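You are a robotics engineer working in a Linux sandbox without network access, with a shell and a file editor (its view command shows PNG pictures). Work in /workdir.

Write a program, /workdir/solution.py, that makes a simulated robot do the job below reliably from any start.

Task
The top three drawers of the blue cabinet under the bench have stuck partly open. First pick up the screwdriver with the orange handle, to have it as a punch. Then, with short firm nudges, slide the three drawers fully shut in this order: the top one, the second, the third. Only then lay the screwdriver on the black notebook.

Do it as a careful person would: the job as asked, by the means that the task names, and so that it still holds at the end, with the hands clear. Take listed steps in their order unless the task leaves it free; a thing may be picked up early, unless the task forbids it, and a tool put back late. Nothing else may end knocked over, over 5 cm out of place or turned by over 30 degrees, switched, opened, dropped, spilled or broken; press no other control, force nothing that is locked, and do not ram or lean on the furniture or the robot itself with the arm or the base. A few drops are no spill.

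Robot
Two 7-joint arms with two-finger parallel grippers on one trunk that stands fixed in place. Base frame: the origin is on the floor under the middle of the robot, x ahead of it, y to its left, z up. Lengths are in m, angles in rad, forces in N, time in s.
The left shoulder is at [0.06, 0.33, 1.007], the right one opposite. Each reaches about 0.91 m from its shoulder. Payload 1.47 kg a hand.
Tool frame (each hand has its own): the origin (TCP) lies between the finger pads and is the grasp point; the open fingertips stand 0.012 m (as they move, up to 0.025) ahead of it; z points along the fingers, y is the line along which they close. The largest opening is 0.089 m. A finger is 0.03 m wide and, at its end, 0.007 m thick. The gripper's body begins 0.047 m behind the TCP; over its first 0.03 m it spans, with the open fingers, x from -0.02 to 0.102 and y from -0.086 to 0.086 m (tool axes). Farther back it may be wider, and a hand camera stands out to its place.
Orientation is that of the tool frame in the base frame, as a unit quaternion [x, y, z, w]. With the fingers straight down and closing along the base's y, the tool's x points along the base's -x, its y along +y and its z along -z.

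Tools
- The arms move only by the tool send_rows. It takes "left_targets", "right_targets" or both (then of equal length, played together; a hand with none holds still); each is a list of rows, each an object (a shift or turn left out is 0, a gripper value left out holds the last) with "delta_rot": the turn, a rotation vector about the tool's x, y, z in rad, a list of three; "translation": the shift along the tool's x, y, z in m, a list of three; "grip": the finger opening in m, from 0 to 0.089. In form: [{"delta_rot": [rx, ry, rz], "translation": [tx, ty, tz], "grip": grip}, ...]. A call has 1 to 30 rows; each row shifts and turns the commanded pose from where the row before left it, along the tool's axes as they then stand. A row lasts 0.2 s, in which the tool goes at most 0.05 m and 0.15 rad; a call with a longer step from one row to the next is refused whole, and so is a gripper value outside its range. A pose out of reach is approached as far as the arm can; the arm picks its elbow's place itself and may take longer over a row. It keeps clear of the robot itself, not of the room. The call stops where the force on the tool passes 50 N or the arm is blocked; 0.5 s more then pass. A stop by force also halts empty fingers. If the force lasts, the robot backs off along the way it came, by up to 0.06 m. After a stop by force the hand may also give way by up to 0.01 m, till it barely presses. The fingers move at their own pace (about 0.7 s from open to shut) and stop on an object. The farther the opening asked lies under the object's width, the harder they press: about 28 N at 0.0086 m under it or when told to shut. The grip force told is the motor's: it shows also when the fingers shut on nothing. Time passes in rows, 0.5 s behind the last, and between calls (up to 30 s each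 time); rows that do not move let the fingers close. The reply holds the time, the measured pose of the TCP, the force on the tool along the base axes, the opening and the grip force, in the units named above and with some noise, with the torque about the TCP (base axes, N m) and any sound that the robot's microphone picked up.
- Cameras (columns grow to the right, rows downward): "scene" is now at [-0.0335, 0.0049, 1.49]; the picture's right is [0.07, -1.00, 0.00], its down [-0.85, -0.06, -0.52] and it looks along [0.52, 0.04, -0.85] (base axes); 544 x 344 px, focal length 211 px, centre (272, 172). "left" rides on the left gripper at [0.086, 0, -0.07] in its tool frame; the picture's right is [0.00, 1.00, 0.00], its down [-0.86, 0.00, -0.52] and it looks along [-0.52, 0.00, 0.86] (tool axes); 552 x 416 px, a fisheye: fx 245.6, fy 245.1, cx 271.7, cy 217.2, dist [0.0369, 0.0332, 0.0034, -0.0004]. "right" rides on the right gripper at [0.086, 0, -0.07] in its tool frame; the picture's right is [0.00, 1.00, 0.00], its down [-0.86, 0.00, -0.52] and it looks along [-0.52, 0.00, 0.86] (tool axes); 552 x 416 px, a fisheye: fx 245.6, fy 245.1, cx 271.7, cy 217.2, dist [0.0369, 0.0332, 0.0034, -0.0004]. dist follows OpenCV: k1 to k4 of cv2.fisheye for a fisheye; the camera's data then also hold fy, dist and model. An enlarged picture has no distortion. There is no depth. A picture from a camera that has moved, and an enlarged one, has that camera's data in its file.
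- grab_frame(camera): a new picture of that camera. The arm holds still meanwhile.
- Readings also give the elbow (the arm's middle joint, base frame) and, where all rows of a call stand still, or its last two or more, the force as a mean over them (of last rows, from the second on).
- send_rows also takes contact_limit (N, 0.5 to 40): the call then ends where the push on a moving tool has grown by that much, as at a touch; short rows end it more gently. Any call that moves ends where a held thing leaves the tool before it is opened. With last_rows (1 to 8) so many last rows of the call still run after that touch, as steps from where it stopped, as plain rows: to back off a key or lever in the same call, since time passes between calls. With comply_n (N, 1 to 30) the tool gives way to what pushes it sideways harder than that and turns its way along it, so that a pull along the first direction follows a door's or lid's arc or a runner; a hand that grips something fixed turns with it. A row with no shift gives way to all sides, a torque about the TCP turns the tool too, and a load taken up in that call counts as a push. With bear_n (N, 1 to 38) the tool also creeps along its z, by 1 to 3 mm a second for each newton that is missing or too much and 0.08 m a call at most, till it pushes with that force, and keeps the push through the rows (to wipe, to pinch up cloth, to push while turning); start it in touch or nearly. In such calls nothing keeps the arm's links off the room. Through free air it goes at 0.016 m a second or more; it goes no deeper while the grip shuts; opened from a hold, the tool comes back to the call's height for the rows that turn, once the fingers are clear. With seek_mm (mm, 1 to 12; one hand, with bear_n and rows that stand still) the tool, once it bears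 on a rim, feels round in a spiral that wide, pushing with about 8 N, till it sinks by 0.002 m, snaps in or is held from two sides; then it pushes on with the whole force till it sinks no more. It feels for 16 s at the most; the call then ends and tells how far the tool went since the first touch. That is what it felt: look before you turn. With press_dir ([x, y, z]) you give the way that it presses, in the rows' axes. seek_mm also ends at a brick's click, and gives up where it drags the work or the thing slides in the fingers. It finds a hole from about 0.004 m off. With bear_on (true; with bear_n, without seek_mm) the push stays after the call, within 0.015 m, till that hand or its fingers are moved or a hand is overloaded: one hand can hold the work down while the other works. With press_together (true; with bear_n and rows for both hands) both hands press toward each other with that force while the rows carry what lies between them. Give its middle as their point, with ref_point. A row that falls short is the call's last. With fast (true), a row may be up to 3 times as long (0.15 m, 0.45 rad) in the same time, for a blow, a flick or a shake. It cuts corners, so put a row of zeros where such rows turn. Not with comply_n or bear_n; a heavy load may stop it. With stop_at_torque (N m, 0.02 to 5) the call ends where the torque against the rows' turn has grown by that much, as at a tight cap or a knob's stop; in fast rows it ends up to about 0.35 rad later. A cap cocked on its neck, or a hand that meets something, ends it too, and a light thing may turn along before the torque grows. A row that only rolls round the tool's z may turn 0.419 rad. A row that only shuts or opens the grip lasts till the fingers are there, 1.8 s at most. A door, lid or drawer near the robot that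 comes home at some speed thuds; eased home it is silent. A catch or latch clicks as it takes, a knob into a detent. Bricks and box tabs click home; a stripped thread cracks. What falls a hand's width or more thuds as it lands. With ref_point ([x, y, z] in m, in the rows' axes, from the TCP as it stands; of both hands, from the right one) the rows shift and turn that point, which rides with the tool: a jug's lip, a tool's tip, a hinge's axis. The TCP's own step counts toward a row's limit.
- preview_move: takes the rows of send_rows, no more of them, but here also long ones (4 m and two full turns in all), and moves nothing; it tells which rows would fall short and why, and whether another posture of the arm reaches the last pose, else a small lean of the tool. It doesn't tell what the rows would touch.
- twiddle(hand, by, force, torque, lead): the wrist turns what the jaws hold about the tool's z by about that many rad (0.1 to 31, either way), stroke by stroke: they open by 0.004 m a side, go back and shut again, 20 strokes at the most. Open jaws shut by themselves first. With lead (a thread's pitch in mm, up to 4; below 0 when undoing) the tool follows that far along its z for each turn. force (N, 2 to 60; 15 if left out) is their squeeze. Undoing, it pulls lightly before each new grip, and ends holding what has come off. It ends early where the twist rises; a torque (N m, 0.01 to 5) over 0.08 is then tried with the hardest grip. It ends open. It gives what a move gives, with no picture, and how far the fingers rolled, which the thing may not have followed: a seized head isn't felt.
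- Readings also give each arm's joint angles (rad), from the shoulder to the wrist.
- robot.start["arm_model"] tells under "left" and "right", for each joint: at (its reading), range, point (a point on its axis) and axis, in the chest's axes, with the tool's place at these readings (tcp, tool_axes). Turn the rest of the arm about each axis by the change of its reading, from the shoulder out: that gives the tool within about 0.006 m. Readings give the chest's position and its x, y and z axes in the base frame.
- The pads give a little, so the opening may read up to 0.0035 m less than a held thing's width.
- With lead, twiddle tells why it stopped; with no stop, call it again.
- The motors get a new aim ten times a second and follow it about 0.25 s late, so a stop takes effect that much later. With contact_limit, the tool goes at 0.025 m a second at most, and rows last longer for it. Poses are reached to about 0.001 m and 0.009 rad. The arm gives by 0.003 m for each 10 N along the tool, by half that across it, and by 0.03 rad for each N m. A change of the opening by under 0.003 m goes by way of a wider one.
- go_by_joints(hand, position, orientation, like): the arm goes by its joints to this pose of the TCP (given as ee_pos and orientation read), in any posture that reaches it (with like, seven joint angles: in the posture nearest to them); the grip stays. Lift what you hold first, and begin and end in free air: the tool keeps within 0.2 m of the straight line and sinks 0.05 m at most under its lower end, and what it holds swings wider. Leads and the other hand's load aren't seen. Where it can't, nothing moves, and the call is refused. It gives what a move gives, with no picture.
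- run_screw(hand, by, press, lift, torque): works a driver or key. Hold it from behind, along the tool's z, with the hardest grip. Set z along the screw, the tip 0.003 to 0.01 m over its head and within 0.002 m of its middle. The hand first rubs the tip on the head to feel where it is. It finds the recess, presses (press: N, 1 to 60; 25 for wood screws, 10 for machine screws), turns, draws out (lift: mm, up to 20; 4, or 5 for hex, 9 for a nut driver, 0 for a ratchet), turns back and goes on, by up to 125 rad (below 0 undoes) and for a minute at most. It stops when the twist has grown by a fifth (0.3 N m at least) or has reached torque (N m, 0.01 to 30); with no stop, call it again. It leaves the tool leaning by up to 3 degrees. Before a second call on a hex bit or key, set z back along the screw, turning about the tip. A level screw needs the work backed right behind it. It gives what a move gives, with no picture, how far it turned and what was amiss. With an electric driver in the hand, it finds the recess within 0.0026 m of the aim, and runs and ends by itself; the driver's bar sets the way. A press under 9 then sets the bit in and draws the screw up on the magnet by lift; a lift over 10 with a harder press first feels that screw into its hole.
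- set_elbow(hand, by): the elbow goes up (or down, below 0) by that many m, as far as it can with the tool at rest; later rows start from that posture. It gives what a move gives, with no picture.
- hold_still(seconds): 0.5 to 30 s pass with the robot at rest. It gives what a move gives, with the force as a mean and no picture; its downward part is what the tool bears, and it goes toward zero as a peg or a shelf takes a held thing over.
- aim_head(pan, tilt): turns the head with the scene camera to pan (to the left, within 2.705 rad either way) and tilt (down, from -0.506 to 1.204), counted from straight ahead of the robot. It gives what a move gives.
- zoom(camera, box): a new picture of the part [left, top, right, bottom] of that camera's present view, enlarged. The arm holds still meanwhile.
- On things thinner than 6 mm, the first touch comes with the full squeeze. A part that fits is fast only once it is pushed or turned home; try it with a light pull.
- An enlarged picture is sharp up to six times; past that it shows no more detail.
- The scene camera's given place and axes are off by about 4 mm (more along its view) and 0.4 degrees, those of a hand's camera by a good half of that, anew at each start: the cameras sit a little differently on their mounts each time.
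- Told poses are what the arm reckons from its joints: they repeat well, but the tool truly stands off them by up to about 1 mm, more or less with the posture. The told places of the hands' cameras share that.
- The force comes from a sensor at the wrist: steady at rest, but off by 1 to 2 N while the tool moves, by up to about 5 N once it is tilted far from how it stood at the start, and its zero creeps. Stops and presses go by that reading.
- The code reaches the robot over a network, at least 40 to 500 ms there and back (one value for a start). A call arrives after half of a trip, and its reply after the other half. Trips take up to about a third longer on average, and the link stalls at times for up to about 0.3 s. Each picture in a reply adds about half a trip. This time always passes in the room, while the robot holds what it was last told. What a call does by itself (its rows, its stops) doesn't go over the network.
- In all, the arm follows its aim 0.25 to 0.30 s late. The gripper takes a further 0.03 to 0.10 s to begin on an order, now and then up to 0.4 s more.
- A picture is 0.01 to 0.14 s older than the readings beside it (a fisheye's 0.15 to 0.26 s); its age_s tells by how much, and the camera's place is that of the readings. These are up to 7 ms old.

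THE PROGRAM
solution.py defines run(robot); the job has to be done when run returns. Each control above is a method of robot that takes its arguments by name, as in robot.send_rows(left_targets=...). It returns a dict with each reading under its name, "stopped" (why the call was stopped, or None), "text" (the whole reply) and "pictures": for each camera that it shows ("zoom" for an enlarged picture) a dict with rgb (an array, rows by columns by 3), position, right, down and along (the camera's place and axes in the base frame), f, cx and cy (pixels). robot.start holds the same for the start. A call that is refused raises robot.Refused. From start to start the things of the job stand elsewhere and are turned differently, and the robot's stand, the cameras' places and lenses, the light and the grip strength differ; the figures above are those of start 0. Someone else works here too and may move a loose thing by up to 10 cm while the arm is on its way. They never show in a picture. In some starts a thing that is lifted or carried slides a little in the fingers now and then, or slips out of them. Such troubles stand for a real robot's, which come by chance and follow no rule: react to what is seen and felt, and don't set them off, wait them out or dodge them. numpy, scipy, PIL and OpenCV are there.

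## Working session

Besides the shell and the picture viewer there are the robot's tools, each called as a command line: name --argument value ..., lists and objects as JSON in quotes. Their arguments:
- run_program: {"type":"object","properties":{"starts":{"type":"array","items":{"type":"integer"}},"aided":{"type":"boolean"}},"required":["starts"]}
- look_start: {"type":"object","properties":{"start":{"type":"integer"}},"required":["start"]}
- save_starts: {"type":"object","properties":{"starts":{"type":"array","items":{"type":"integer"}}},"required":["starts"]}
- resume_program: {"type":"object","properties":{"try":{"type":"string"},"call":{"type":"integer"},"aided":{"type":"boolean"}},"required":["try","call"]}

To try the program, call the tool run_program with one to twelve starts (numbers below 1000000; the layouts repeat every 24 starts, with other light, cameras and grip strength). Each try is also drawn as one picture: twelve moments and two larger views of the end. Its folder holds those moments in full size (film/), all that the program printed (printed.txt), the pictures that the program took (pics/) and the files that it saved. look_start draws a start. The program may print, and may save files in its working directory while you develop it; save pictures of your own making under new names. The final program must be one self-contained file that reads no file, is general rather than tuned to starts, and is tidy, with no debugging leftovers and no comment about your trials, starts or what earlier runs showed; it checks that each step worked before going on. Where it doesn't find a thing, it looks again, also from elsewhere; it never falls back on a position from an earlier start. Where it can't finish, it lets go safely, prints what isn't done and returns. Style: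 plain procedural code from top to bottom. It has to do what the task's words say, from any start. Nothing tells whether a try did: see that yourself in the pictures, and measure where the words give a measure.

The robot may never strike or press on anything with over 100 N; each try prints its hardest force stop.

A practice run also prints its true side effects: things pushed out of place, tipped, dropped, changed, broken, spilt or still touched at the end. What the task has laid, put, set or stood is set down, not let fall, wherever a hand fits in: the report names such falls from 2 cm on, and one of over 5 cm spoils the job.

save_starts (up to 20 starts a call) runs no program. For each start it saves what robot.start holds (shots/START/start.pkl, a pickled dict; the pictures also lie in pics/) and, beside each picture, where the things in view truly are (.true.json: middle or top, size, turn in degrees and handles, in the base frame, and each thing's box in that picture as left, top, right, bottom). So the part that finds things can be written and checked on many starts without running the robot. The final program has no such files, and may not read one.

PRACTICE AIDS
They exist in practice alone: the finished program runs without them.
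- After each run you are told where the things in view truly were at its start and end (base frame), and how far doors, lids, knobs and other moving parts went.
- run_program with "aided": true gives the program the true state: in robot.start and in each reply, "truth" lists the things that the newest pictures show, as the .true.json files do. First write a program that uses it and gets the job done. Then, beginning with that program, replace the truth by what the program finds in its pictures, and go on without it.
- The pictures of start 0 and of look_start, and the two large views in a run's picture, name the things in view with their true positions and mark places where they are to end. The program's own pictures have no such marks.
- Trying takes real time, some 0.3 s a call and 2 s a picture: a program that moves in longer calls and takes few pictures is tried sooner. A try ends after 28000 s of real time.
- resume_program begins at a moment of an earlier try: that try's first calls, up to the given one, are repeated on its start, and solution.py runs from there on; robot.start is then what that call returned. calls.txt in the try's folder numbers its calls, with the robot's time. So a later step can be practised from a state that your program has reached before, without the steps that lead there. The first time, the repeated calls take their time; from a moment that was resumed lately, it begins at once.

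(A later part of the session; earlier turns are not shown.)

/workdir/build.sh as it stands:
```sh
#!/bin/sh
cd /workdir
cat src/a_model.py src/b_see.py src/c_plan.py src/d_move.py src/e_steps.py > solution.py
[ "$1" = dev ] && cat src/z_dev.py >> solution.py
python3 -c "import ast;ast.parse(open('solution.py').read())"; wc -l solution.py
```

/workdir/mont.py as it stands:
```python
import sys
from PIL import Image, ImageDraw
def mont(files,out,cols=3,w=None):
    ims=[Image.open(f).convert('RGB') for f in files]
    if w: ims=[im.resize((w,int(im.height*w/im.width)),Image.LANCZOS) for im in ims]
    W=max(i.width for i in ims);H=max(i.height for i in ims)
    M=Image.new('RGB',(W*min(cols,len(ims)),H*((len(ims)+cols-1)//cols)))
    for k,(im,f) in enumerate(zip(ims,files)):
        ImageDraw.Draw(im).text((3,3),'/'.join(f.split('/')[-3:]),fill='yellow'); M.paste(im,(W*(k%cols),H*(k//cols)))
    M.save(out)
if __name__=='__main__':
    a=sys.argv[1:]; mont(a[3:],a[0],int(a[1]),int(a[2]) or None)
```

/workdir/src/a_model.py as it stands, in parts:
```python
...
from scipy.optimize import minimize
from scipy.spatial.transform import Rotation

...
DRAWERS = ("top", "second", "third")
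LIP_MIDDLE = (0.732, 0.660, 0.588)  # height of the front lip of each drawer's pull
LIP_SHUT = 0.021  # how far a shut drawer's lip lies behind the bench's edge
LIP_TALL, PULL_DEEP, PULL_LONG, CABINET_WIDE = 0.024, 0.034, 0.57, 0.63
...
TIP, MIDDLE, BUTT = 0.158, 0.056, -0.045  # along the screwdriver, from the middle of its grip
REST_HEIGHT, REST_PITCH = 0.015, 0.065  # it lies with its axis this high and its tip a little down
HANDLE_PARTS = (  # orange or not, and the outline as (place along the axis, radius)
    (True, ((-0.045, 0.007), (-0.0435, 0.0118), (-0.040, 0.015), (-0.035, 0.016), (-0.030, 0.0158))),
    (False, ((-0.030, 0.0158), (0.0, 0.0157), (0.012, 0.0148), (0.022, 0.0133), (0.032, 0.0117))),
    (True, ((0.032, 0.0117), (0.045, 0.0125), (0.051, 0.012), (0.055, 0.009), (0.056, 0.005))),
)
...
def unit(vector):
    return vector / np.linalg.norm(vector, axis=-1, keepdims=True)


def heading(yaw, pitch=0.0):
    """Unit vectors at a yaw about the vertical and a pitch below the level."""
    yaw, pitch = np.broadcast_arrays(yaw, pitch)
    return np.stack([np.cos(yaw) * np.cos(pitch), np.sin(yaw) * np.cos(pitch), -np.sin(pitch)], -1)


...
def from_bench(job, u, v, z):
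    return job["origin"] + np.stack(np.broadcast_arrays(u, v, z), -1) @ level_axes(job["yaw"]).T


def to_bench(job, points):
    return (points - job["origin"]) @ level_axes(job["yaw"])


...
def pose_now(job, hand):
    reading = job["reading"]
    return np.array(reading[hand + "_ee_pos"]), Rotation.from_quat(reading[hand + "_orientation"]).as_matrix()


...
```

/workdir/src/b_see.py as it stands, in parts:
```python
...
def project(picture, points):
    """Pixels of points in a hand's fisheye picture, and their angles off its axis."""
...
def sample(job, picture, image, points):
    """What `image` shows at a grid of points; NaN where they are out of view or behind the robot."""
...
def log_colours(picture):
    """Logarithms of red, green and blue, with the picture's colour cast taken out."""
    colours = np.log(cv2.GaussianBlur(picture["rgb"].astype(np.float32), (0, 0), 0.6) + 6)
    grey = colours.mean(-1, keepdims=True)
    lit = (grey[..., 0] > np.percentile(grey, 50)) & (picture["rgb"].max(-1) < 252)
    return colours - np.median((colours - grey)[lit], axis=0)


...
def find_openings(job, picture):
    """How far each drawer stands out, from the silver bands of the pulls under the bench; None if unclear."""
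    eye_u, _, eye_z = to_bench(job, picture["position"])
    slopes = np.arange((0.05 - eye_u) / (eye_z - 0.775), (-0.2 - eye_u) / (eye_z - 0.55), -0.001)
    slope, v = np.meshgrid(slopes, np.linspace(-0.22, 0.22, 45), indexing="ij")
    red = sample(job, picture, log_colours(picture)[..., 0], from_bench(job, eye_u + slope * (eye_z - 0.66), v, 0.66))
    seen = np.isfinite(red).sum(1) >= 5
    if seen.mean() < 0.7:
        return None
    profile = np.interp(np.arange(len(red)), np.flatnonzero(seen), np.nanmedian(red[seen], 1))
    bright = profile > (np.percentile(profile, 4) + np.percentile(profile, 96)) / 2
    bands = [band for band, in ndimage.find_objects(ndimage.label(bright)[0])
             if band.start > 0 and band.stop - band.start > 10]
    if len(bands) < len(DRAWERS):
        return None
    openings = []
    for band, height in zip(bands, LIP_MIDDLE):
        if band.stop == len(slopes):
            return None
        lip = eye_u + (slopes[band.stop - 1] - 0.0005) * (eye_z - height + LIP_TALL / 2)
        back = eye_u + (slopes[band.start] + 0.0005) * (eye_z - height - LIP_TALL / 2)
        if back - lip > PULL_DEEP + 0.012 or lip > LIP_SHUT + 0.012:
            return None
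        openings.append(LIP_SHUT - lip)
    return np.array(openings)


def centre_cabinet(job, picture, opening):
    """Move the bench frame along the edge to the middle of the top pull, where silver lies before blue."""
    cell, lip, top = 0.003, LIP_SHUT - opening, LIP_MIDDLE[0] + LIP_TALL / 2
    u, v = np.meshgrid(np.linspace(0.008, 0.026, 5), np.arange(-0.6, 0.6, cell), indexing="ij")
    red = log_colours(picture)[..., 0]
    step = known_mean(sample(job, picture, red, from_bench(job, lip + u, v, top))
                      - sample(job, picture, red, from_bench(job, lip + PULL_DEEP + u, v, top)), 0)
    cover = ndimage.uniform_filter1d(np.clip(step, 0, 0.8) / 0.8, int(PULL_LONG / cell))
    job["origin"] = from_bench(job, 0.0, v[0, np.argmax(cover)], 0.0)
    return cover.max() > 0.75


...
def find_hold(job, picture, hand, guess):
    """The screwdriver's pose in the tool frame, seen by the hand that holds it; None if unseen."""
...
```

View /workdir/m.png

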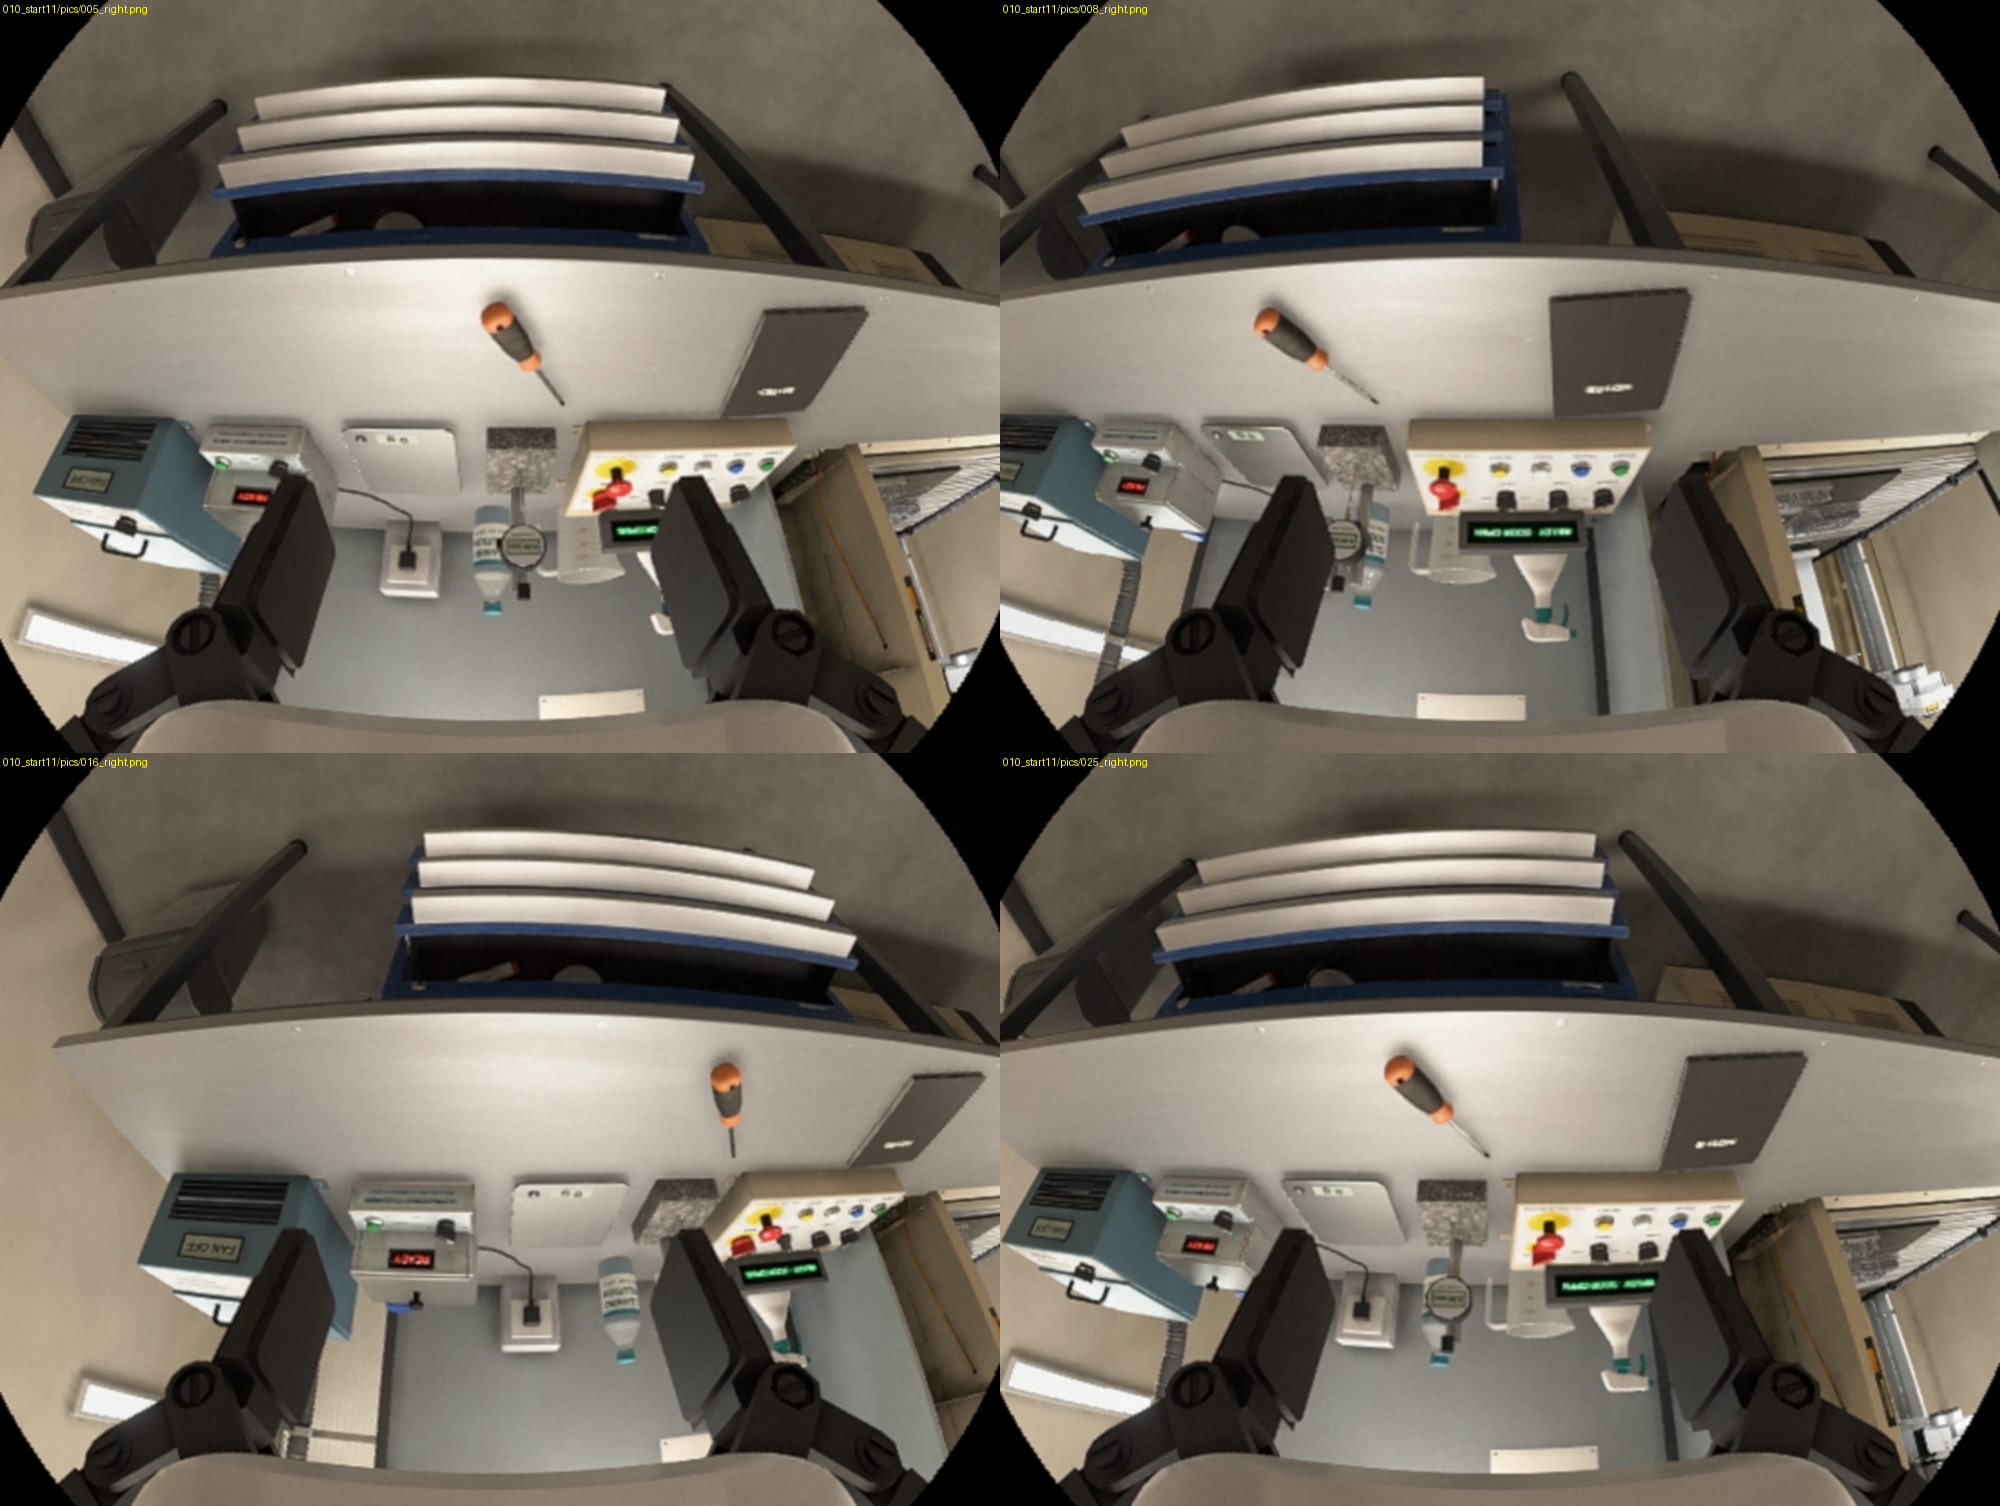

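```bash
cd /workdir; cat > dev.py <<'E'
import glob,pickle,sys,time
exec(''.join(open(f'/workdir/src/{n}.py').read() for n in ('a_model','b_see','c_plan')))
np.set_printoptions(precision=3,suppress=True,linewidth=190)
def load(f):
    d=pickle.load(open(f,'rb')); d['picture']['rgb']=cv2.imdecode(d['picture']['rgb'],cv2.IMREAD_COLOR); d['job']['random']=np.random.default_rng(0); return d
E
python3 - <<'E'
from dev import *
d=load('runs/010_start11/look_001_overview.pkl'); job,picture=d['job'],d['picture']
eye_u, _, eye_z = to_bench(job, picture["position"])
slopes = np.arange((0.05 - eye_u) / (eye_z - 0.775), (-0.2 - eye_u) / (eye_z - 0.55), -0.001)
slope, v = np.meshgrid(slopes, np.linspace(-0.22, 0.22, 45), indexing="ij")
red = sample(job, picture, log_colours(picture)[..., 0], from_bench(job, eye_u + slope * (eye_z - 0.66), v, 0.66))
p=np.nanmedian(red,1)
for s,x in list(zip(slopes,p))[::4]: print(f'{s:.3f} {np.exp(x):.0f}',end=' | ')
print()
for h,o in zip(LIP_MIDDLE,(.08,.1,.12)):
    l=LIP_SHUT-o
    print([(round((u-eye_u)/(eye_z-z),3)) for u,z in ((l+PULL_DEEP,h+.012),(l,h+.012),(l,h-.012))])
E
```

```text
0.629 24 | 0.625 24 | 0.621 24 | 0.617 25 | 0.613 24 | 0.609 21 | 0.605 17 | 0.601 14 | 0.597 14 | 0.593 14 | 0.589 14 | 0.585 14 | 0.581 14 | 0.577 14 | 0.573 14 | 0.569 14 | 0.565 15 | 0.561 14 | 0.557 14 | 0.553 14 | 0.549 14 | 0.545 14 | 0.541 14 | 0.537 14 | 0.533 15 | 0.529 15 | 0.525 16 | 0.521 16 | 0.517 17 | 0.513 18 | 0.509 19 | 0.505 20 | 0.501 21 | 0.497 23 | 0.493 25 | 0.489 26 | 0.485 27 | 0.481 31 | 0.477 43 | 0.473 57 | 0.469 66 | 0.465 67 | 0.461 66 | 0.457 68 | 0.453 72 | 0.449 87 | 0.445 124 | 0.441 165 | 0.437 189 | 0.433 198 | 0.429 199 | 0.425 200 | 0.421 202 | 0.417 205 | 0.413 209 | 0.409 212 | 0.405 216 | 0.401 220 | 0.397 223 | 0.393 225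 | 0.389 227 | 0.385 227 | 0.381 205 | 0.377 163 | 0.373 117 | 0.369 88 | 0.365 79 | 0.361 71 | 0.357 65 | 0.353 80 | 0.349 115 | 0.345 141 | 0.341 158 | 0.337 171 | 0.333 181 | 0.329 191 | 0.325 201 | 0.321 209 | 0.317 216 | 0.313 220 | 0.309 223 | 0.305 226 | 0.301 221 | 0.297 192 | 0.293 143 | 0.289 104 | 0.285 99 | 0.281 117 | 0.277 143 | 0.273 157 | 0.269 169 | 0.265 183 | 0.261 194 | 0.257 204 | 0.253 209 | 0.249 217 | 0.245 220 | 0.241 224 | 0.237 223 | 0.233 195 | 0.229 142 | 0.225 95 | 0.221 83 | 0.217 84 | 0.213 83 | 0.209 82 | 0.205 82 | 0.201 83 | 0.197 83 | 0.193 83 | 0.189 83 | 0.185 81 | 0.181 81 | 0.177 81 | 0.173 81 | 0.169 81 | 0.165 81 | 0.161 83 | 0.157 85 | 0.153 86 | 0.149 88 | 0.145 91 | 0.141 94 | 0.137 97 | 0.133 98 | 0.129 99 | 0.125 99 | 0.121 99 | 0.117 100 | 0.113 100 | 0.109 100 | 0.105 100 | 0.101 100 | 0.097 100 | 0.093 101 | 0.089 101 | 0.085 101 | 0.081 101 | 0.077 102 | 0.073 102 | 
[np.float64(0.442), np.float64(0.375), np.float64(0.358)]
[np.float64(0.353), np.float64(0.294), np.float64(0.282)]
[np.float64(0.283), np.float64(0.231), np.float64(0.222)]
```

```bash
cd /workdir; python3 - <<'E'
s=open('/workdir/src/b_see.py').read()
old=s[s.index('    bright = profile > (np.percentile'):s.index('def centre_cabinet')]
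new='''    fall = -ndimage.gaussian_filter1d(profile, 4, order=1)
    edges = [edge for edge in find_peaks(fall, height=0.012, distance=20)[0]
             if edge > 20 and np.median(profile[edge - 20:edge]) > np.percentile(profile, 98) - 0.8]
    if len(edges) < len(DRAWERS):
        return None
    openings = LIP_SHUT - eye_u - slopes[edges[:len(DRAWERS)]] * (eye_z - np.array(LIP_MIDDLE) - LIP_TALL / 2)
    return openings if openings.min() > -0.012 else None


'''
s=s.replace(old,new).replace("from the silver bands of the pulls under the bench; None if unclear.","from the front edges of the silver pulls under the bench; None if unclear.")
open('/workdir/src/b_see.py','w').write(s)
s=open('/workdir/src/a_model.py').read()
s=s.replace("from scipy.spatial","from scipy.signal import find_peaks\nfrom scipy.spatial")
open('/workdir/src/a_model.py','w').write(s)
E
python3 - <<'E'
from dev import *
for f in sorted(glob.glob('runs/010_start11/look*')):
    d=load(f); o=find_openings(d['job'],d['picture']); print(o, o is not None and centre_cabinet(d['job'],d['picture'],o[0]), d['job']['origin'])
E
./build.sh dev
```

```text
[0.08  0.1   0.121] True [ 0.48 -0.21  0.  ]
[0.079 0.099 0.12 ] True [ 0.479 -0.213  0.   ]
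[0.078 0.098 0.12 ] True [ 0.479 -0.21   0.   ]
[0.078 0.098 0.12 ] True [ 0.48 -0.21  0.  ]
[0.078 0.098 0.119] True [ 0.479 -0.213  0.   ]
[0.08  0.098 0.119] True [ 0.48  -0.207  0.   ]
[0.079 0.098 0.119] True [ 0.48 -0.21  0.  ]
1162 solution.py
```

run_program --starts '[11]' --aided true

```text
start 11: the program ran to its end; ended at 309 s after 206 calls; force stops 0; side effects: none; picture: runs/011_start11/film.png
truly, at the start (base frame, m): cross screwdriver middle [0.62, -0.1, 0.915], turned 29.0 degrees; top drawer cabinet drawer middle [0.593, -0.2, 0.706], slid to 0.08 (shut 0.0, open 0.375); second drawer cabinet drawer middle [0.573, -0.2, 0.634], slid to 0.1 (shut 0.0, open 0.375); third drawer cabinet drawer middle [0.553, -0.2, 0.562], slid to 0.12 (shut 0.0, open 0.375); notebook middle [0.621, 0.25, 0.906], turned -82.0 degrees
truly, at the end (base frame, m): cross screwdriver middle [0.617, 0.249, 0.928], turned 37.0 degrees; top drawer cabinet drawer middle [0.673, -0.2, 0.706], slid to -0.0 (shut 0.0, open 0.375); second drawer cabinet drawer middle [0.673, -0.2, 0.634], slid to -0.0 (shut 0.0, open 0.375); third drawer cabinet drawer middle [0.673, -0.2, 0.562], slid to -0.0 (shut 0.0, open 0.375); notebook middle [0.622, 0.251, 0.906], turned -82.0 degrees
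truly, parts that move: top drawer cabinet drawer slides from 0 (shut) to 375 (open) mm: 80 at the start, -0 to 80 on the way, -0 at the end; second drawer cabinet drawer slides from 0 (shut) to 375 (open) mm: 100 at the start, -0 to 100 on the way, -0 at the end; third drawer cabinet drawer slides from 0 (shut) to 375 (open) mm: 120 at the start, -0 to 120 on the way, -0 at the end; gauge plunger slides from 0 (shut) to 25 (open) mm: -0 at the start, -0 to -0 on the way, -0 at the end; emergency stop slides from 0 (shut) to 8 (open) mm: 0 at the start, 0 to 0 on the way, 0 at the end; reset button slides from 0 (shut) to 4 (open) mm: -0 at the start, -0 to -0 on the way, -0 at the end; main switch turns from 0 (shut) to 90 (open) degrees: 90 at the start, 90 to 90 on the way, 90 at the end; park button slides from 0 (shut) to 4 (open) mm: -0 at the start, -0 to -0 on the way, -0 at the end
[-10.506   0.     10.435] pitch 46.3 true mid [-11.016   0.084  13.006] tip err [-0.579 -1.662 -1.51 ] (0.1s)
[ 273.8 #34] command right [-0.139 -0.247  0.595] F [-0.9, 0.1, -1.1] gap 0.0316 stopped in row 2 (right hand): the force on the tool changed  (0.0s)
[ 274.8 #34] plan_path right 5 (0.5s)
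[ 276.5 #34] command joints right off 0.017  (0.0s)
[ 278.4 #34] command joints right off 0.018  (0.0s)
[ 279.9 #34] command joints right off 0.044  (0.0s)
[ 281.0 #34] command joints right off 0.117  (0.0s)
[ 282.6 #34] command joints right off 0.012  (0.0s)
[ 282.6 #34] travel right cost 0.24 at [-0.144  0.05   1.217] q [ 0.623 -0.661  0.065  2.    -0.197  1.503 -2.474] (0.5s)
[ 282.6 #35] find_openings [ 0.002 -0.    -0.   ] eye [-0.249  0.05   1.249] origin [ 0.479 -0.21   0.   ] yaw -0.23 (0.0s)
[ 282.6 #35] find_notebook [0.135 0.459 0.913] 7 err [-4.243 -1.959] -1.0 (1.1s)
[ 282.6 #35] plan_path right 2 (0.0s)
[ 286.3 #35] command joints right off 0.067  (0.0s)
[ 288.6 #35] command joints right off 0.012  (0.0s)
[ 288.6 #35] travel right cost 0.68 at [0.065 0.405 1.027] q [ 1.302  0.435 -0.527  1.696  0.136  0.336  0.14 ] (0.0s)
[ 288.6 #36] find_notebook [0.139 0.458 0.913] 9 err [-1.091 -2.832] 0.5 (1.1s)
[ 288.6 #37] find_hold mid [-11.24   -0.      9.708] pitch 47.4 true mid [-12.054  -0.422  13.505] tip err [ 0.983  0.401 -3.952] (0.2s)
[ 293.8 #37] command right [0.092 0.422 0.948] F [1.0, 0.2, 0.2] gap 0.0316 stopped in row 8 (right hand): the force on the tool changed  (0.0s)
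[ 296.5 #38] find_screwdriver [0.09  0.424 0.928] 37 err [-0.423 -1.053  0.   ] -0.5 (0.2s)
[ 296.5 #38] plan_path right 2 (0.0s)
[ 299.2 #38] command joints right off 0.100  (0.0s)
[ 301.3 #38] command joints right off 0.056  (0.0s)
[ 301.3 #38] travel right cost 0.24 at [-0.144  0.05   1.217] q [ 1.433 -0.729 -0.338  1.963 -0.574  1.688 -2.103] (0.0s)
[ 301.3 #39] find_openings [ 0.003 -0.001 -0.001] eye [-0.248  0.049  1.249] origin [ 0.478 -0.21   0.   ] yaw -0.23 (0.0s)
[ 301.3 #39] find_notebook [0.137 0.456 0.913] 7 err [-5.091 -5.249] -1.0 (1.1s)
[ 301.3 #39] find_screwdriver [0.094 0.423 0.928] 35 err [ 1.951 -2.583  0.   ] -1.6 (0.3s)
[ 301.3 #39] plan_path right 2 (0.0s)
[ 305.6 #39] command joints right off 0.011  (0.0s)
[ 308.5 #39] command joints right off 0.005  (0.0s)
[ 308.5 #39] travel right cost 0.34 at [-0.226 -0.451  1.22 ] q [-0.166 -0.277 -0.679  1.508 -0.179  1.847  1.466] (0.0s)
Done: the three drawers are shut and the screwdriver lies on the notebook.
```

```bash
cd /workdir; grep -v 'command joints\|plan_path' runs/011_start11/printed.txt | cut -c1-190
```

```text
[   6.8 #0] travel left cost 0.34 at [-0.228  0.858  1.22 ] q [-0.166 -0.277 -0.679  1.508 -0.18   1.847  1.466] (0.0s)
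[   8.2 #0] travel right cost 0.04 at [-0.144  0.05   1.217] q [ 1.468 -0.708 -0.349  1.949 -0.578  1.685 -2.085] (0.0s)
[   8.2 #1] find_openings [0.079 0.099 0.12 ] eye [-0.248  0.048  1.25 ] origin [ 0.479 -0.198  0.   ] yaw -0.23 (0.0s)
[   8.2 #1] find_notebook [0.136 0.447 0.913] 7 err [-4.082 -1.923] -0.8 (1.0s)
[   8.2 #1] centre_cabinet True origin [ 0.479 -0.21   0.   ] (0.0s)
[   8.2 #1] find_screwdriver [0.091 0.082 0.915] 27 err [-0.23  -0.907  0.   ] -1.8 (0.3s)
[   8.2 #1] choose_grasp ('right', 1, np.float64(0.3267993877991494)) (11.4s)
[  25.4 #1] travel right cost 0.35 at [0.078 0.075 1.018] q [ 1.021 -0.003 -0.656  1.976  0.033  0.908 -0.127] (0.0s)
[  25.4 #2] find_screwdriver [0.091 0.083 0.915] 29 err [-0.374 -0.097  0.   ] -0.4 (0.2s)
[  29.5 #2] command right [0.088 0.081 0.928] F [0.2, 0.0, 0.3] gap 0.0599   (0.0s)
[  29.5 #3] find_screwdriver [0.09  0.082 0.915] 28 err [-1.353 -1.768  0.   ] -0.6 (0.2s)
[  33.2 #4] find_hold mid [ 0.443  0.    11.475] pitch 17.4 true mid [-0.6   -0.069 14.647] tip err [-0.778  1.175  3.095] (0.2s)
[  41.0 #4] travel right cost 0.44 at [-0.238  0.18   0.743] q [ 1.26   0.139 -0.225  2.696 -0.991  0.277  1.998] (0.6s)
[  41.0 #5] find_hold mid [ 1.954  0.    12.029] pitch 17.8 true mid [ 0.251  0.72  15.05 ] tip err [-0.304 -0.128  3.762] (0.1s)
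[  44.5 #6] find_hold mid [ 0.976 -0.    11.279] pitch 17.6 true mid [-0.608  0.222 14.3  ] tip err [-0.589  0.374  4.471] (0.1s)
[  47.2 #7] find_hold mid [ 0.519  0.    11.325] pitch 17.8 true mid [-0.992  0.466 14.374] tip err [-1.631  0.19   8.137] (0.1s)
[  50.1 #8] find_hold mid [-0.058  0.    11.2  ] pitch 16.9 true mid [-1.078  0.343 14.05 ] tip err [-1.184 -1.322  5.183] (0.1s)
[  53.7 #8] command right [-0.141  0.18   0.74 ] F [-0.5, 0.4, -0.8] gap 0.0324 stopped in row 3 (right hand): the force on the tool changed heard: click
stopped in row 3  (0.0s)
[  63.5 #8] travel right cost 1.78 at [-0.219  0.104  0.671] q [ 1.336  0.411 -0.435  2.691 -0.935  0.155  2.564] (1.3s)
[  63.5 #9] find_hold mid [ 0.511 -0.    10.536] pitch 15.3 true mid [-1.097 -0.023 13.88 ] tip err [-0.063 -0.979  3.319] (0.1s)
[  66.2 #10] find_hold mid [-0.385  0.    11.295] pitch 14.5 true mid [-1.587 -0.224 14.046] tip err [-0.374 -6.561  4.619] (0.1s)
[  68.8 #11] find_hold mid [-0.59   0.    10.873] pitch 13.9 true mid [-1.524  0.664 14.389] tip err [-1.137 -7.432  6.981] (0.1s)
[  71.5 #12] find_hold mid [-0.968  0.    10.944] pitch 13.3 true mid [-1.877  0.83  13.537] tip err [-0.442 -7.726  4.463] (0.1s)
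[  75.1 #12] command right [-0.094  0.103  0.66 ] F [-9.1, 2.3, -0.4] gap 0.0324  heard: click (0.0s)
[  86.2 #12] travel right cost 0.41 at [-0.144  0.05   1.217] q [ 1.433 -0.729 -0.337  1.963 -0.574  1.689 -2.102] (0.6s)
[  86.2 #13] find_openings None eye [-0.249  0.05   1.25 ] origin [ 0.479 -0.21   0.   ] yaw -0.23 (0.0s)
[  86.2 #13] find_notebook [0.136 0.458 0.913] 7 err [-4.326 -2.78 ] -0.8 (1.0s)
[  89.9 #13] travel right cost 0.09 at [-0.144  0.3    1.217] q [ 1.147  0.028  0.012  1.368 -0.348  1.587 -2.013] (0.0s)
[  89.9 #14] find_openings None eye [-0.248  0.299  1.251] origin [ 0.479 -0.21   0.   ] yaw -0.14 (0.0s)
[  89.9 #14] find_notebook [0.136 0.458 0.913] 8 err [-5.734 -2.712] 0.4 (1.1s)
[ 100.2 #14] travel right cost 0.41 at [-0.144 -0.2    1.217] q [-1.087 -0.882  0.27   2.059  0.501  1.671  2.376] (0.0s)
[ 100.2 #15] find_openings [ 0.    -0.001  0.121] eye [-0.251 -0.201  1.25 ] origin [ 0.481 -0.21   0.   ] yaw -0.30 (0.0s)
[ 100.2 #15] find_notebook [0.135 0.468 0.913] 7 err [-2.154  6.92 ] -0.7 (1.1s)
Trying again: the second drawer was not felt to come home.
[ 109.6 #15] travel right cost 1.47 at [-0.156  0.005  0.67 ] q [ 0.33   0.429  0.278  2.615 -1.349  0.621  1.854] (0.8s)
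[ 109.6 #16] find_hold mid [-2.041 -0.    11.263] pitch 25.4 true mid [-3.863 -0.354 13.768] tip err [-0.637 -0.67   2.941] (0.1s)
Trying again: the screwdriver has shifted in the fingers.
[ 113.8 #16] travel right cost 1.28 at [-0.157  0.005  0.67 ] q [ 0.342  0.448  0.352  2.667 -1.664  0.754  2.203] (0.2s)
[ 113.8 #17] find_hold mid [-2.864 -0.    12.182] pitch 26.3 true mid [-3.299 -0.091 14.632] tip err [-3.67  -2.978  6.651] (0.1s)
[ 116.6 #17] command right [-0.142  0.005  0.673] F [-0.1, 0.5, -1.0] gap 0.0316 stopped in row 2 (right hand): the force on the tool changed  (0.0s)
[ 132.0 #17] travel right cost 2.08 at [-0.267 -0.3    0.574] q [-2.048  1.038  0.481  2.503 -0.103  0.305 -1.823] (3.0s)
[ 132.0 #18] find_hold mid [-2.087  0.    10.889] pitch 24.1 true mid [-3.948 -0.135 14.836] tip err [-0.991 -2.921  2.942] (0.1s)
[ 134.9 #19] find_hold mid [-3.233  0.    11.077] pitch 24.4 true mid [-4.356 -0.46  14.031] tip err [-1.718 -0.555  3.713] (0.2s)
[ 137.6 #20] find_hold mid [-2.98   0.    10.713] pitch 23.7 true mid [-4.597 -0.146 13.431] tip err [-0.809  3.467  3.214] (0.1s)
[ 140.5 #21] find_hold mid [-3.331 -0.    11.028] pitch 23.8 true mid [-4.083 -0.347 13.932] tip err [-2.028  1.879  3.85 ] (0.1s)
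[ 143.1 #22] find_hold mid [-3.516 -0.    10.726] pitch 22.8 true mid [-4.687 -0.374 14.276] tip err [-1.62   2.837  3.618] (0.1s)
[ 146.7 #22] command right [-0.126 -0.295  0.563] F [-0.9, 0.2, -0.8] gap 0.0321 stopped in row 3 (right hand): the force on the tool changed heard: click
stopped in row 3  (0.0s)
[ 155.0 #22] travel right cost 0.28 at [-0.144  0.05   1.217] q [ 0.62  -0.656  0.065  1.997 -0.197  1.501 -2.475] (0.4s)
[ 155.0 #23] find_openings [ 0.009 -0.    -0.   ] eye [-0.246  0.05   1.25 ] origin [ 0.478 -0.21   0.   ] yaw 0.00 (0.0s)
[ 155.0 #23] find_notebook [0.136 0.458 0.913] 7 err [-6.97  -2.132] -0.8 (1.1s)
[ 165.7 #23] travel right cost 0.54 at [-0.165  0.065  0.742] q [ 1.018  0.159 -0.117  2.678 -1.031  0.666  1.755] (0.5s)
[ 165.7 #24] find_hold mid [-4.989 -0.    11.257] pitch 36.4 true mid [-6.474 -0.058 14.363] tip err [-1.926 -0.881  1.706] (0.2s)
Trying again: the screwdriver has shifted in the fingers.
[ 169.4 #24] travel right cost 0.26 at [-0.167  0.009  0.74 ] q [ 1.094  0.369  0.008  2.643 -1.168  1.077  1.895] (0.3s)
[ 169.4 #25] find_hold mid [-5.029 -0.    10.869] pitch 35.7 true mid [-6.656 -0.03  14.324] tip err [-1.421 -0.53   0.949] (0.2s)
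[ 172.4 #25] command right [-0.139  0.006  0.738] F [-1.1, 0.6, -1.3] gap 0.0316 stopped in row 2 (right hand): the force on the tool changed  (0.0s)
[ 179.3 #25] travel right cost 1.32 at [-0.157  0.005  0.671] q [ 1.166  0.479 -0.306  2.696 -1.765  0.608  2.526] (0.7s)
[ 179.3 #26] find_hold mid [-5.73  -0.    11.502] pitch 36.4 true mid [-7.016 -0.398 13.487] tip err [-2.491 -2.085  3.408] (0.1s)
[ 182.0 #26] command right [-0.139  0.006  0.672] F [-0.4, 0.4, -1.3] gap 0.0316 stopped in row 2 (right hand): the force on the tool changed  (0.0s)
[ 190.0 #26] travel right cost 1.63 at [-0.145 -0.029  0.642] q [ 1.22   0.676 -0.385  2.606 -1.657  0.576  1.945] (1.6s)
[ 190.0 #27] find_hold mid [-5.506 -0.    10.855] pitch 34.7 true mid [-6.779  0.064 13.858] tip err [-3.247 -0.744  3.915] (0.2s)
[ 193.5 #27] command right [-0.126 -0.034  0.638] F [-0.4, 0.4, -1.4] gap 0.0316 stopped in row 2 (right hand): the force on the tool changed  (0.0s)
[ 206.2 #27] travel right cost 0.37 at [-0.144  0.05   1.217] q [ 1.431 -0.733 -0.335  1.966 -0.573  1.689 -2.106] (1.2s)
[ 206.2 #28] find_openings [ 0.009  0.001 -0.   ] eye [-0.25   0.049  1.249] origin [ 0.479 -0.21   0.   ] yaw -0.16 (0.0s)
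[ 206.2 #28] find_notebook [0.135 0.457 0.913] 7 err [-4.969 -2.9  ] -0.7 (1.1s)
[ 215.6 #28] travel right cost 0.56 at [-0.166  0.009  0.74 ] q [ 1.853  0.484 -0.719  2.661 -0.892  0.806  1.693] (0.5s)
[ 215.6 #29] find_hold mid [-7.501 -0.    10.931] pitch 38.0 true mid [-9.079  0.235 14.715] tip err [-2.057  0.483  1.066] (0.1s)
[ 218.5 #29] command right [-0.138  0.018  0.746] F [-1.6, 0.6, -1.6] gap 0.0316 stopped in row 2 (right hand): the force on the tool changed  (0.0s)
[ 229.1 #29] travel right cost 1.35 at [-0.157  0.006  0.672] q [ 1.17   0.484 -0.285  2.7   -1.785  0.651  2.569] (4.7s)
[ 229.1 #30] find_hold mid [-7.946 -0.    11.2  ] pitch 37.8 true mid [-9.406 -0.368 14.008] tip err [-2.712 -2.283  2.867] (0.2s)
[ 231.9 #30] command right [-0.139  0.005  0.672] F [-0.5, 0.3, -1.2] gap 0.0316 stopped in row 2 (right hand): the force on the tool changed  (0.0s)
[ 240.7 #30] travel right cost 1.63 at [-0.144 -0.028  0.642] q [ 1.229  0.68  -0.39   2.605 -1.691  0.581  1.981] (1.8s)
[ 240.7 #31] find_hold mid [-7.747 -0.    10.757] pitch 35.7 true mid [-9.279  0.072 14.401] tip err [-1.789  1.598  1.175] (0.1s)
[ 243.4 #31] command right [-0.115 -0.033  0.638] F [-2.0, 0.6, -3.7] gap 0.0316   (0.0s)
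[ 255.6 #31] travel right cost 0.37 at [-0.144  0.05   1.217] q [ 1.432 -0.729 -0.337  1.964 -0.574  1.688 -2.104] (2.7s)
[ 255.6 #32] find_openings [ 0.002  0.001 -0.001] eye [-0.249  0.05   1.249] origin [ 0.479 -0.21   0.   ] yaw -0.22 (0.0s)
[ 255.6 #32] find_notebook [0.136 0.458 0.913] 7 err [-4.289 -2.654] -0.7 (1.1s)
Trying again: the third drawer was not felt to come home.
[ 266.8 #32] travel right cost 1.84 at [-0.154 -0.19   0.597] q [-0.633  0.959 -0.22   2.44   1.662  1.213 -2.29 ] (0.8s)
[ 266.8 #33] find_hold mid [-9.341  0.    10.372] pitch 47.9 true mid [-11.42    0.272  14.67 ] tip err [-4.922 -1.741  2.45 ] (0.2s)
Trying again: the screwdriver has shifted in the fingers.
[ 271.1 #33] travel right cost 1.66 at [-0.155 -0.251  0.597] q [-0.919  1.016 -0.175  2.354  1.598  1.272 -2.367] (0.2s)
[ 271.1 #34] find_hold mid [-10.506   0.     10.435] pitch 46.3 true mid [-11.016   0.084  13.006] tip err [-0.579 -1.662 -1.51 ] (0.1s)
[ 273.8 #34] command right [-0.139 -0.247  0.595] F [-0.9, 0.1, -1.1] gap 0.0316 stopped in row 2 (right hand): the force on the tool changed  (0.0s)
[ 282.6 #34] travel right cost 0.24 at [-0.144  0.05   1.217] q [ 0.623 -0.661  0.065  2.    -0.197  1.503 -2.474] (0.5s)
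[ 282.6 #35] find_openings [ 0.002 -0.    -0.   ] eye [-0.249  0.05   1.249] origin [ 0.479 -0.21   0.   ] yaw -0.23 (0.0s)
[ 282.6 #35] find_notebook [0.135 0.459 0.913] 7 err [-4.243 -1.959] -1.0 (1.1s)
[ 288.6 #35] travel right cost 0.68 at [0.065 0.405 1.027] q [ 1.302  0.435 -0.527  1.696  0.136  0.336  0.14 ] (0.0s)
[ 288.6 #36] find_notebook [0.139 0.458 0.913] 9 err [-1.091 -2.832] 0.5 (1.1s)
[ 288.6 #37] find_hold mid [-11.24   -0.      9.708] pitch 47.4 true mid [-12.054  -0.422  13.505] tip err [ 0.983  0.401 -3.952] (0.2s)
[ 293.8 #37] command right [0.092 0.422 0.948] F [1.0, 0.2, 0.2] gap 0.0316 stopped in row 8 (right hand): the force on the tool changed  (0.0s)
[ 296.5 #38] find_screwdriver [0.09  0.424 0.928] 37 err [-0.423 -1.053  0.   ] -0.5 (0.2s)
[ 301.3 #38] travel right cost 0.24 at [-0.144  0.05   1.217] q [ 1.433 -0.729 -0.338  1.963 -0.574  1.688 -2.103] (0.0s)
[ 301.3 #39] find_openings [ 0.003 -0.001 -0.001] eye [-0.248  0.049  1.249] origin [ 0.478 -0.21   0.   ] yaw -0.23 (0.0s)
[ 301.3 #39] find_notebook [0.137 0.456 0.913] 7 err [-5.091 -5.249] -1.0 (1.1s)
[ 301.3 #39] find_screwdriver [0.094 0.423 0.928] 35 err [ 1.951 -2.583  0.   ] -1.6 (0.3s)
[ 308.5 #39] travel right cost 0.34 at [-0.226 -0.451  1.22 ] q [-0.166 -0.277 -0.679  1.508 -0.179  1.847  1.466] (0.0s)
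Done: the three drawers are shut and the screwdriver lies on the notebook.
```

View /workdir/runs/011_start11/film.png

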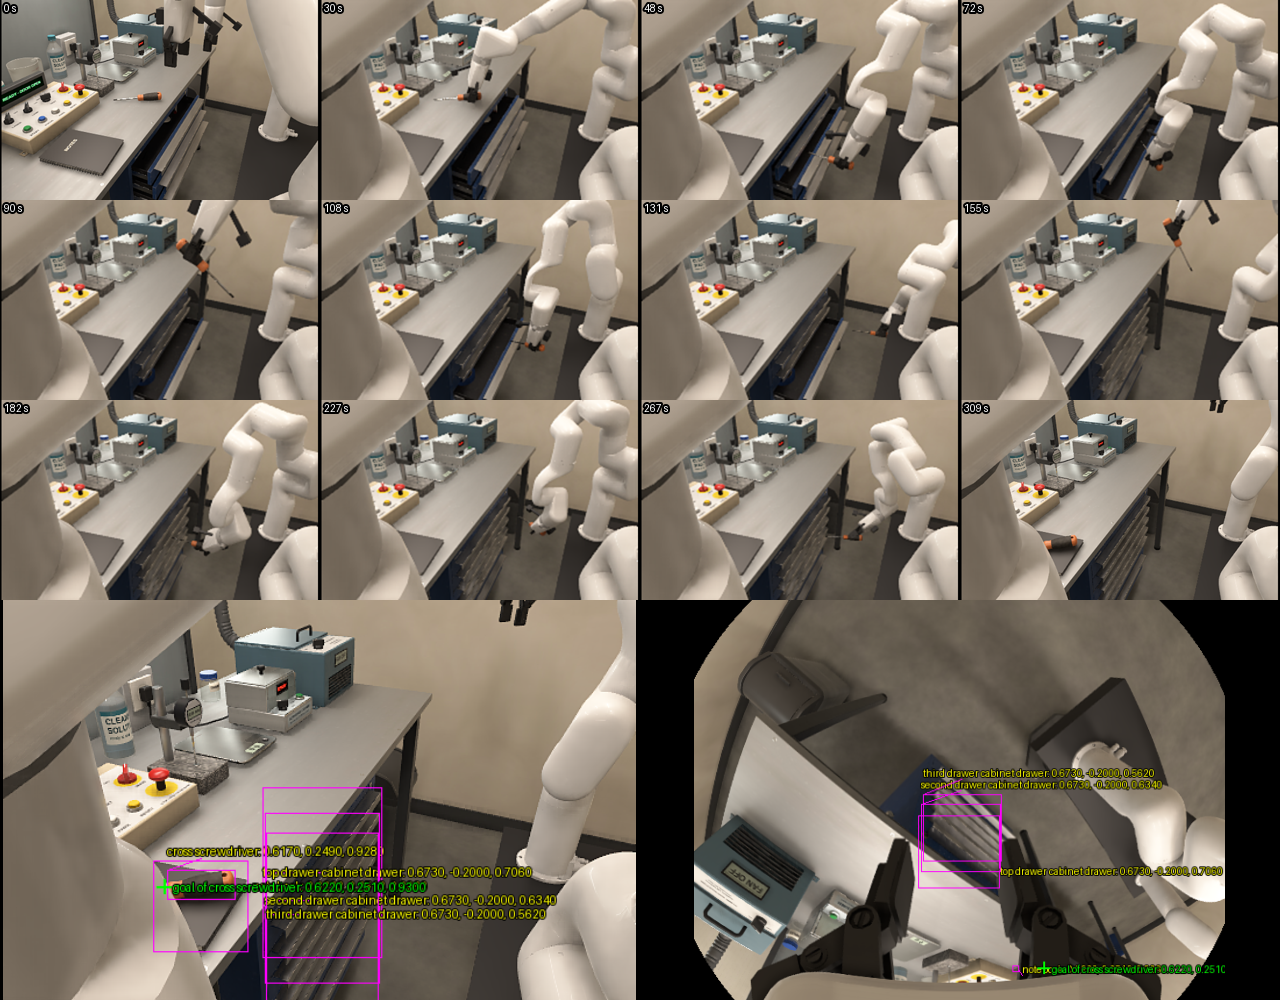

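```bash
cd /workdir; cat >> dev.py <<'E'
def overlay(picture,pose,scale=4,box=None):
    img=cv2.resize(picture['rgb'],None,fx=scale,fy=scale,interpolation=cv2.INTER_CUBIC).copy()
    ring = np.linspace(0, 2 * np.pi, 30, endpoint=False)[:, None, None]
    middle,axis=pose; across=unit(np.cross(axis,picture['position']-middle)); allp=[]
    for o,outl in HANDLE_PARTS:
        along,radius=np.array(outl).T[...,None]
        P=middle+along*axis+radius*(np.cos(ring)*across+np.sin(ring)*np.cross(axis,across))
        px=(project(picture,P)[0].reshape(-1,2)+0.5)*scale-0.5; allp.append(px)
        cv2.polylines(img,[cv2.convexHull(np.round(px).astype(np.int32))],True,(0,255,0) if o else (0,120,255),1,cv2.LINE_AA)
    t=(project(picture,middle+TIP*axis)[0]+0.5)*scale; cv2.circle(img,tuple(int(x) for x in t),5,(255,0,255),1); allp.append(t[None])
    a=np.concatenate(allp); lo=np.maximum(a.min(0)-80,0).astype(int); hi=(a.max(0)+80).astype(int)
    return img[lo[1]:hi[1],lo[0]:hi[0]]
def save(name,img): cv2.imwrite(name,np.ascontiguousarray(img[...,::-1]))
E
python3 - <<'E'
from dev import *
R='runs/011_start11/'
d=load(glob.glob(R+'look_003*')[0]); job=d['job']; t=d['truth']['cross screwdriver']
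save('/tmp/o0.png',overlay(d['picture'],(np.array(t['handles'][0]),heading(np.radians(t['yaw']),REST_PITCH))))
for i,n in enumerate((4,24)):
    d=load(glob.glob(R+f'look_{n:03d}*')[0]); job=d['job']; h=find_hold(job,d['picture'],d['hand'],job['hold']); p,Rm=pose_now(job,d['hand'])
    save(f'/tmp/o{i+1}.png',overlay(d['picture'],(p+Rm@h[0],Rm@h[1])))
for i,n in enumerate((13,23,39)):
    d=load(glob.glob(R+f'look_{n:03d}*')[0]); save(f'/tmp/p{i}.png',cv2.resize(d['picture']['rgb'][20:180,160:380],None,fx=3,fy=3,interpolation=cv2.INTER_CUBIC))
E
python3 mont.py m.png 3 620 /tmp/o0.png /tmp/o1.png /tmp/o2.png; python3 mont.py m2.png 3 660 /tmp/p0.png /tmp/p1.png /tmp/p2.png
```

```text
(no output)
```

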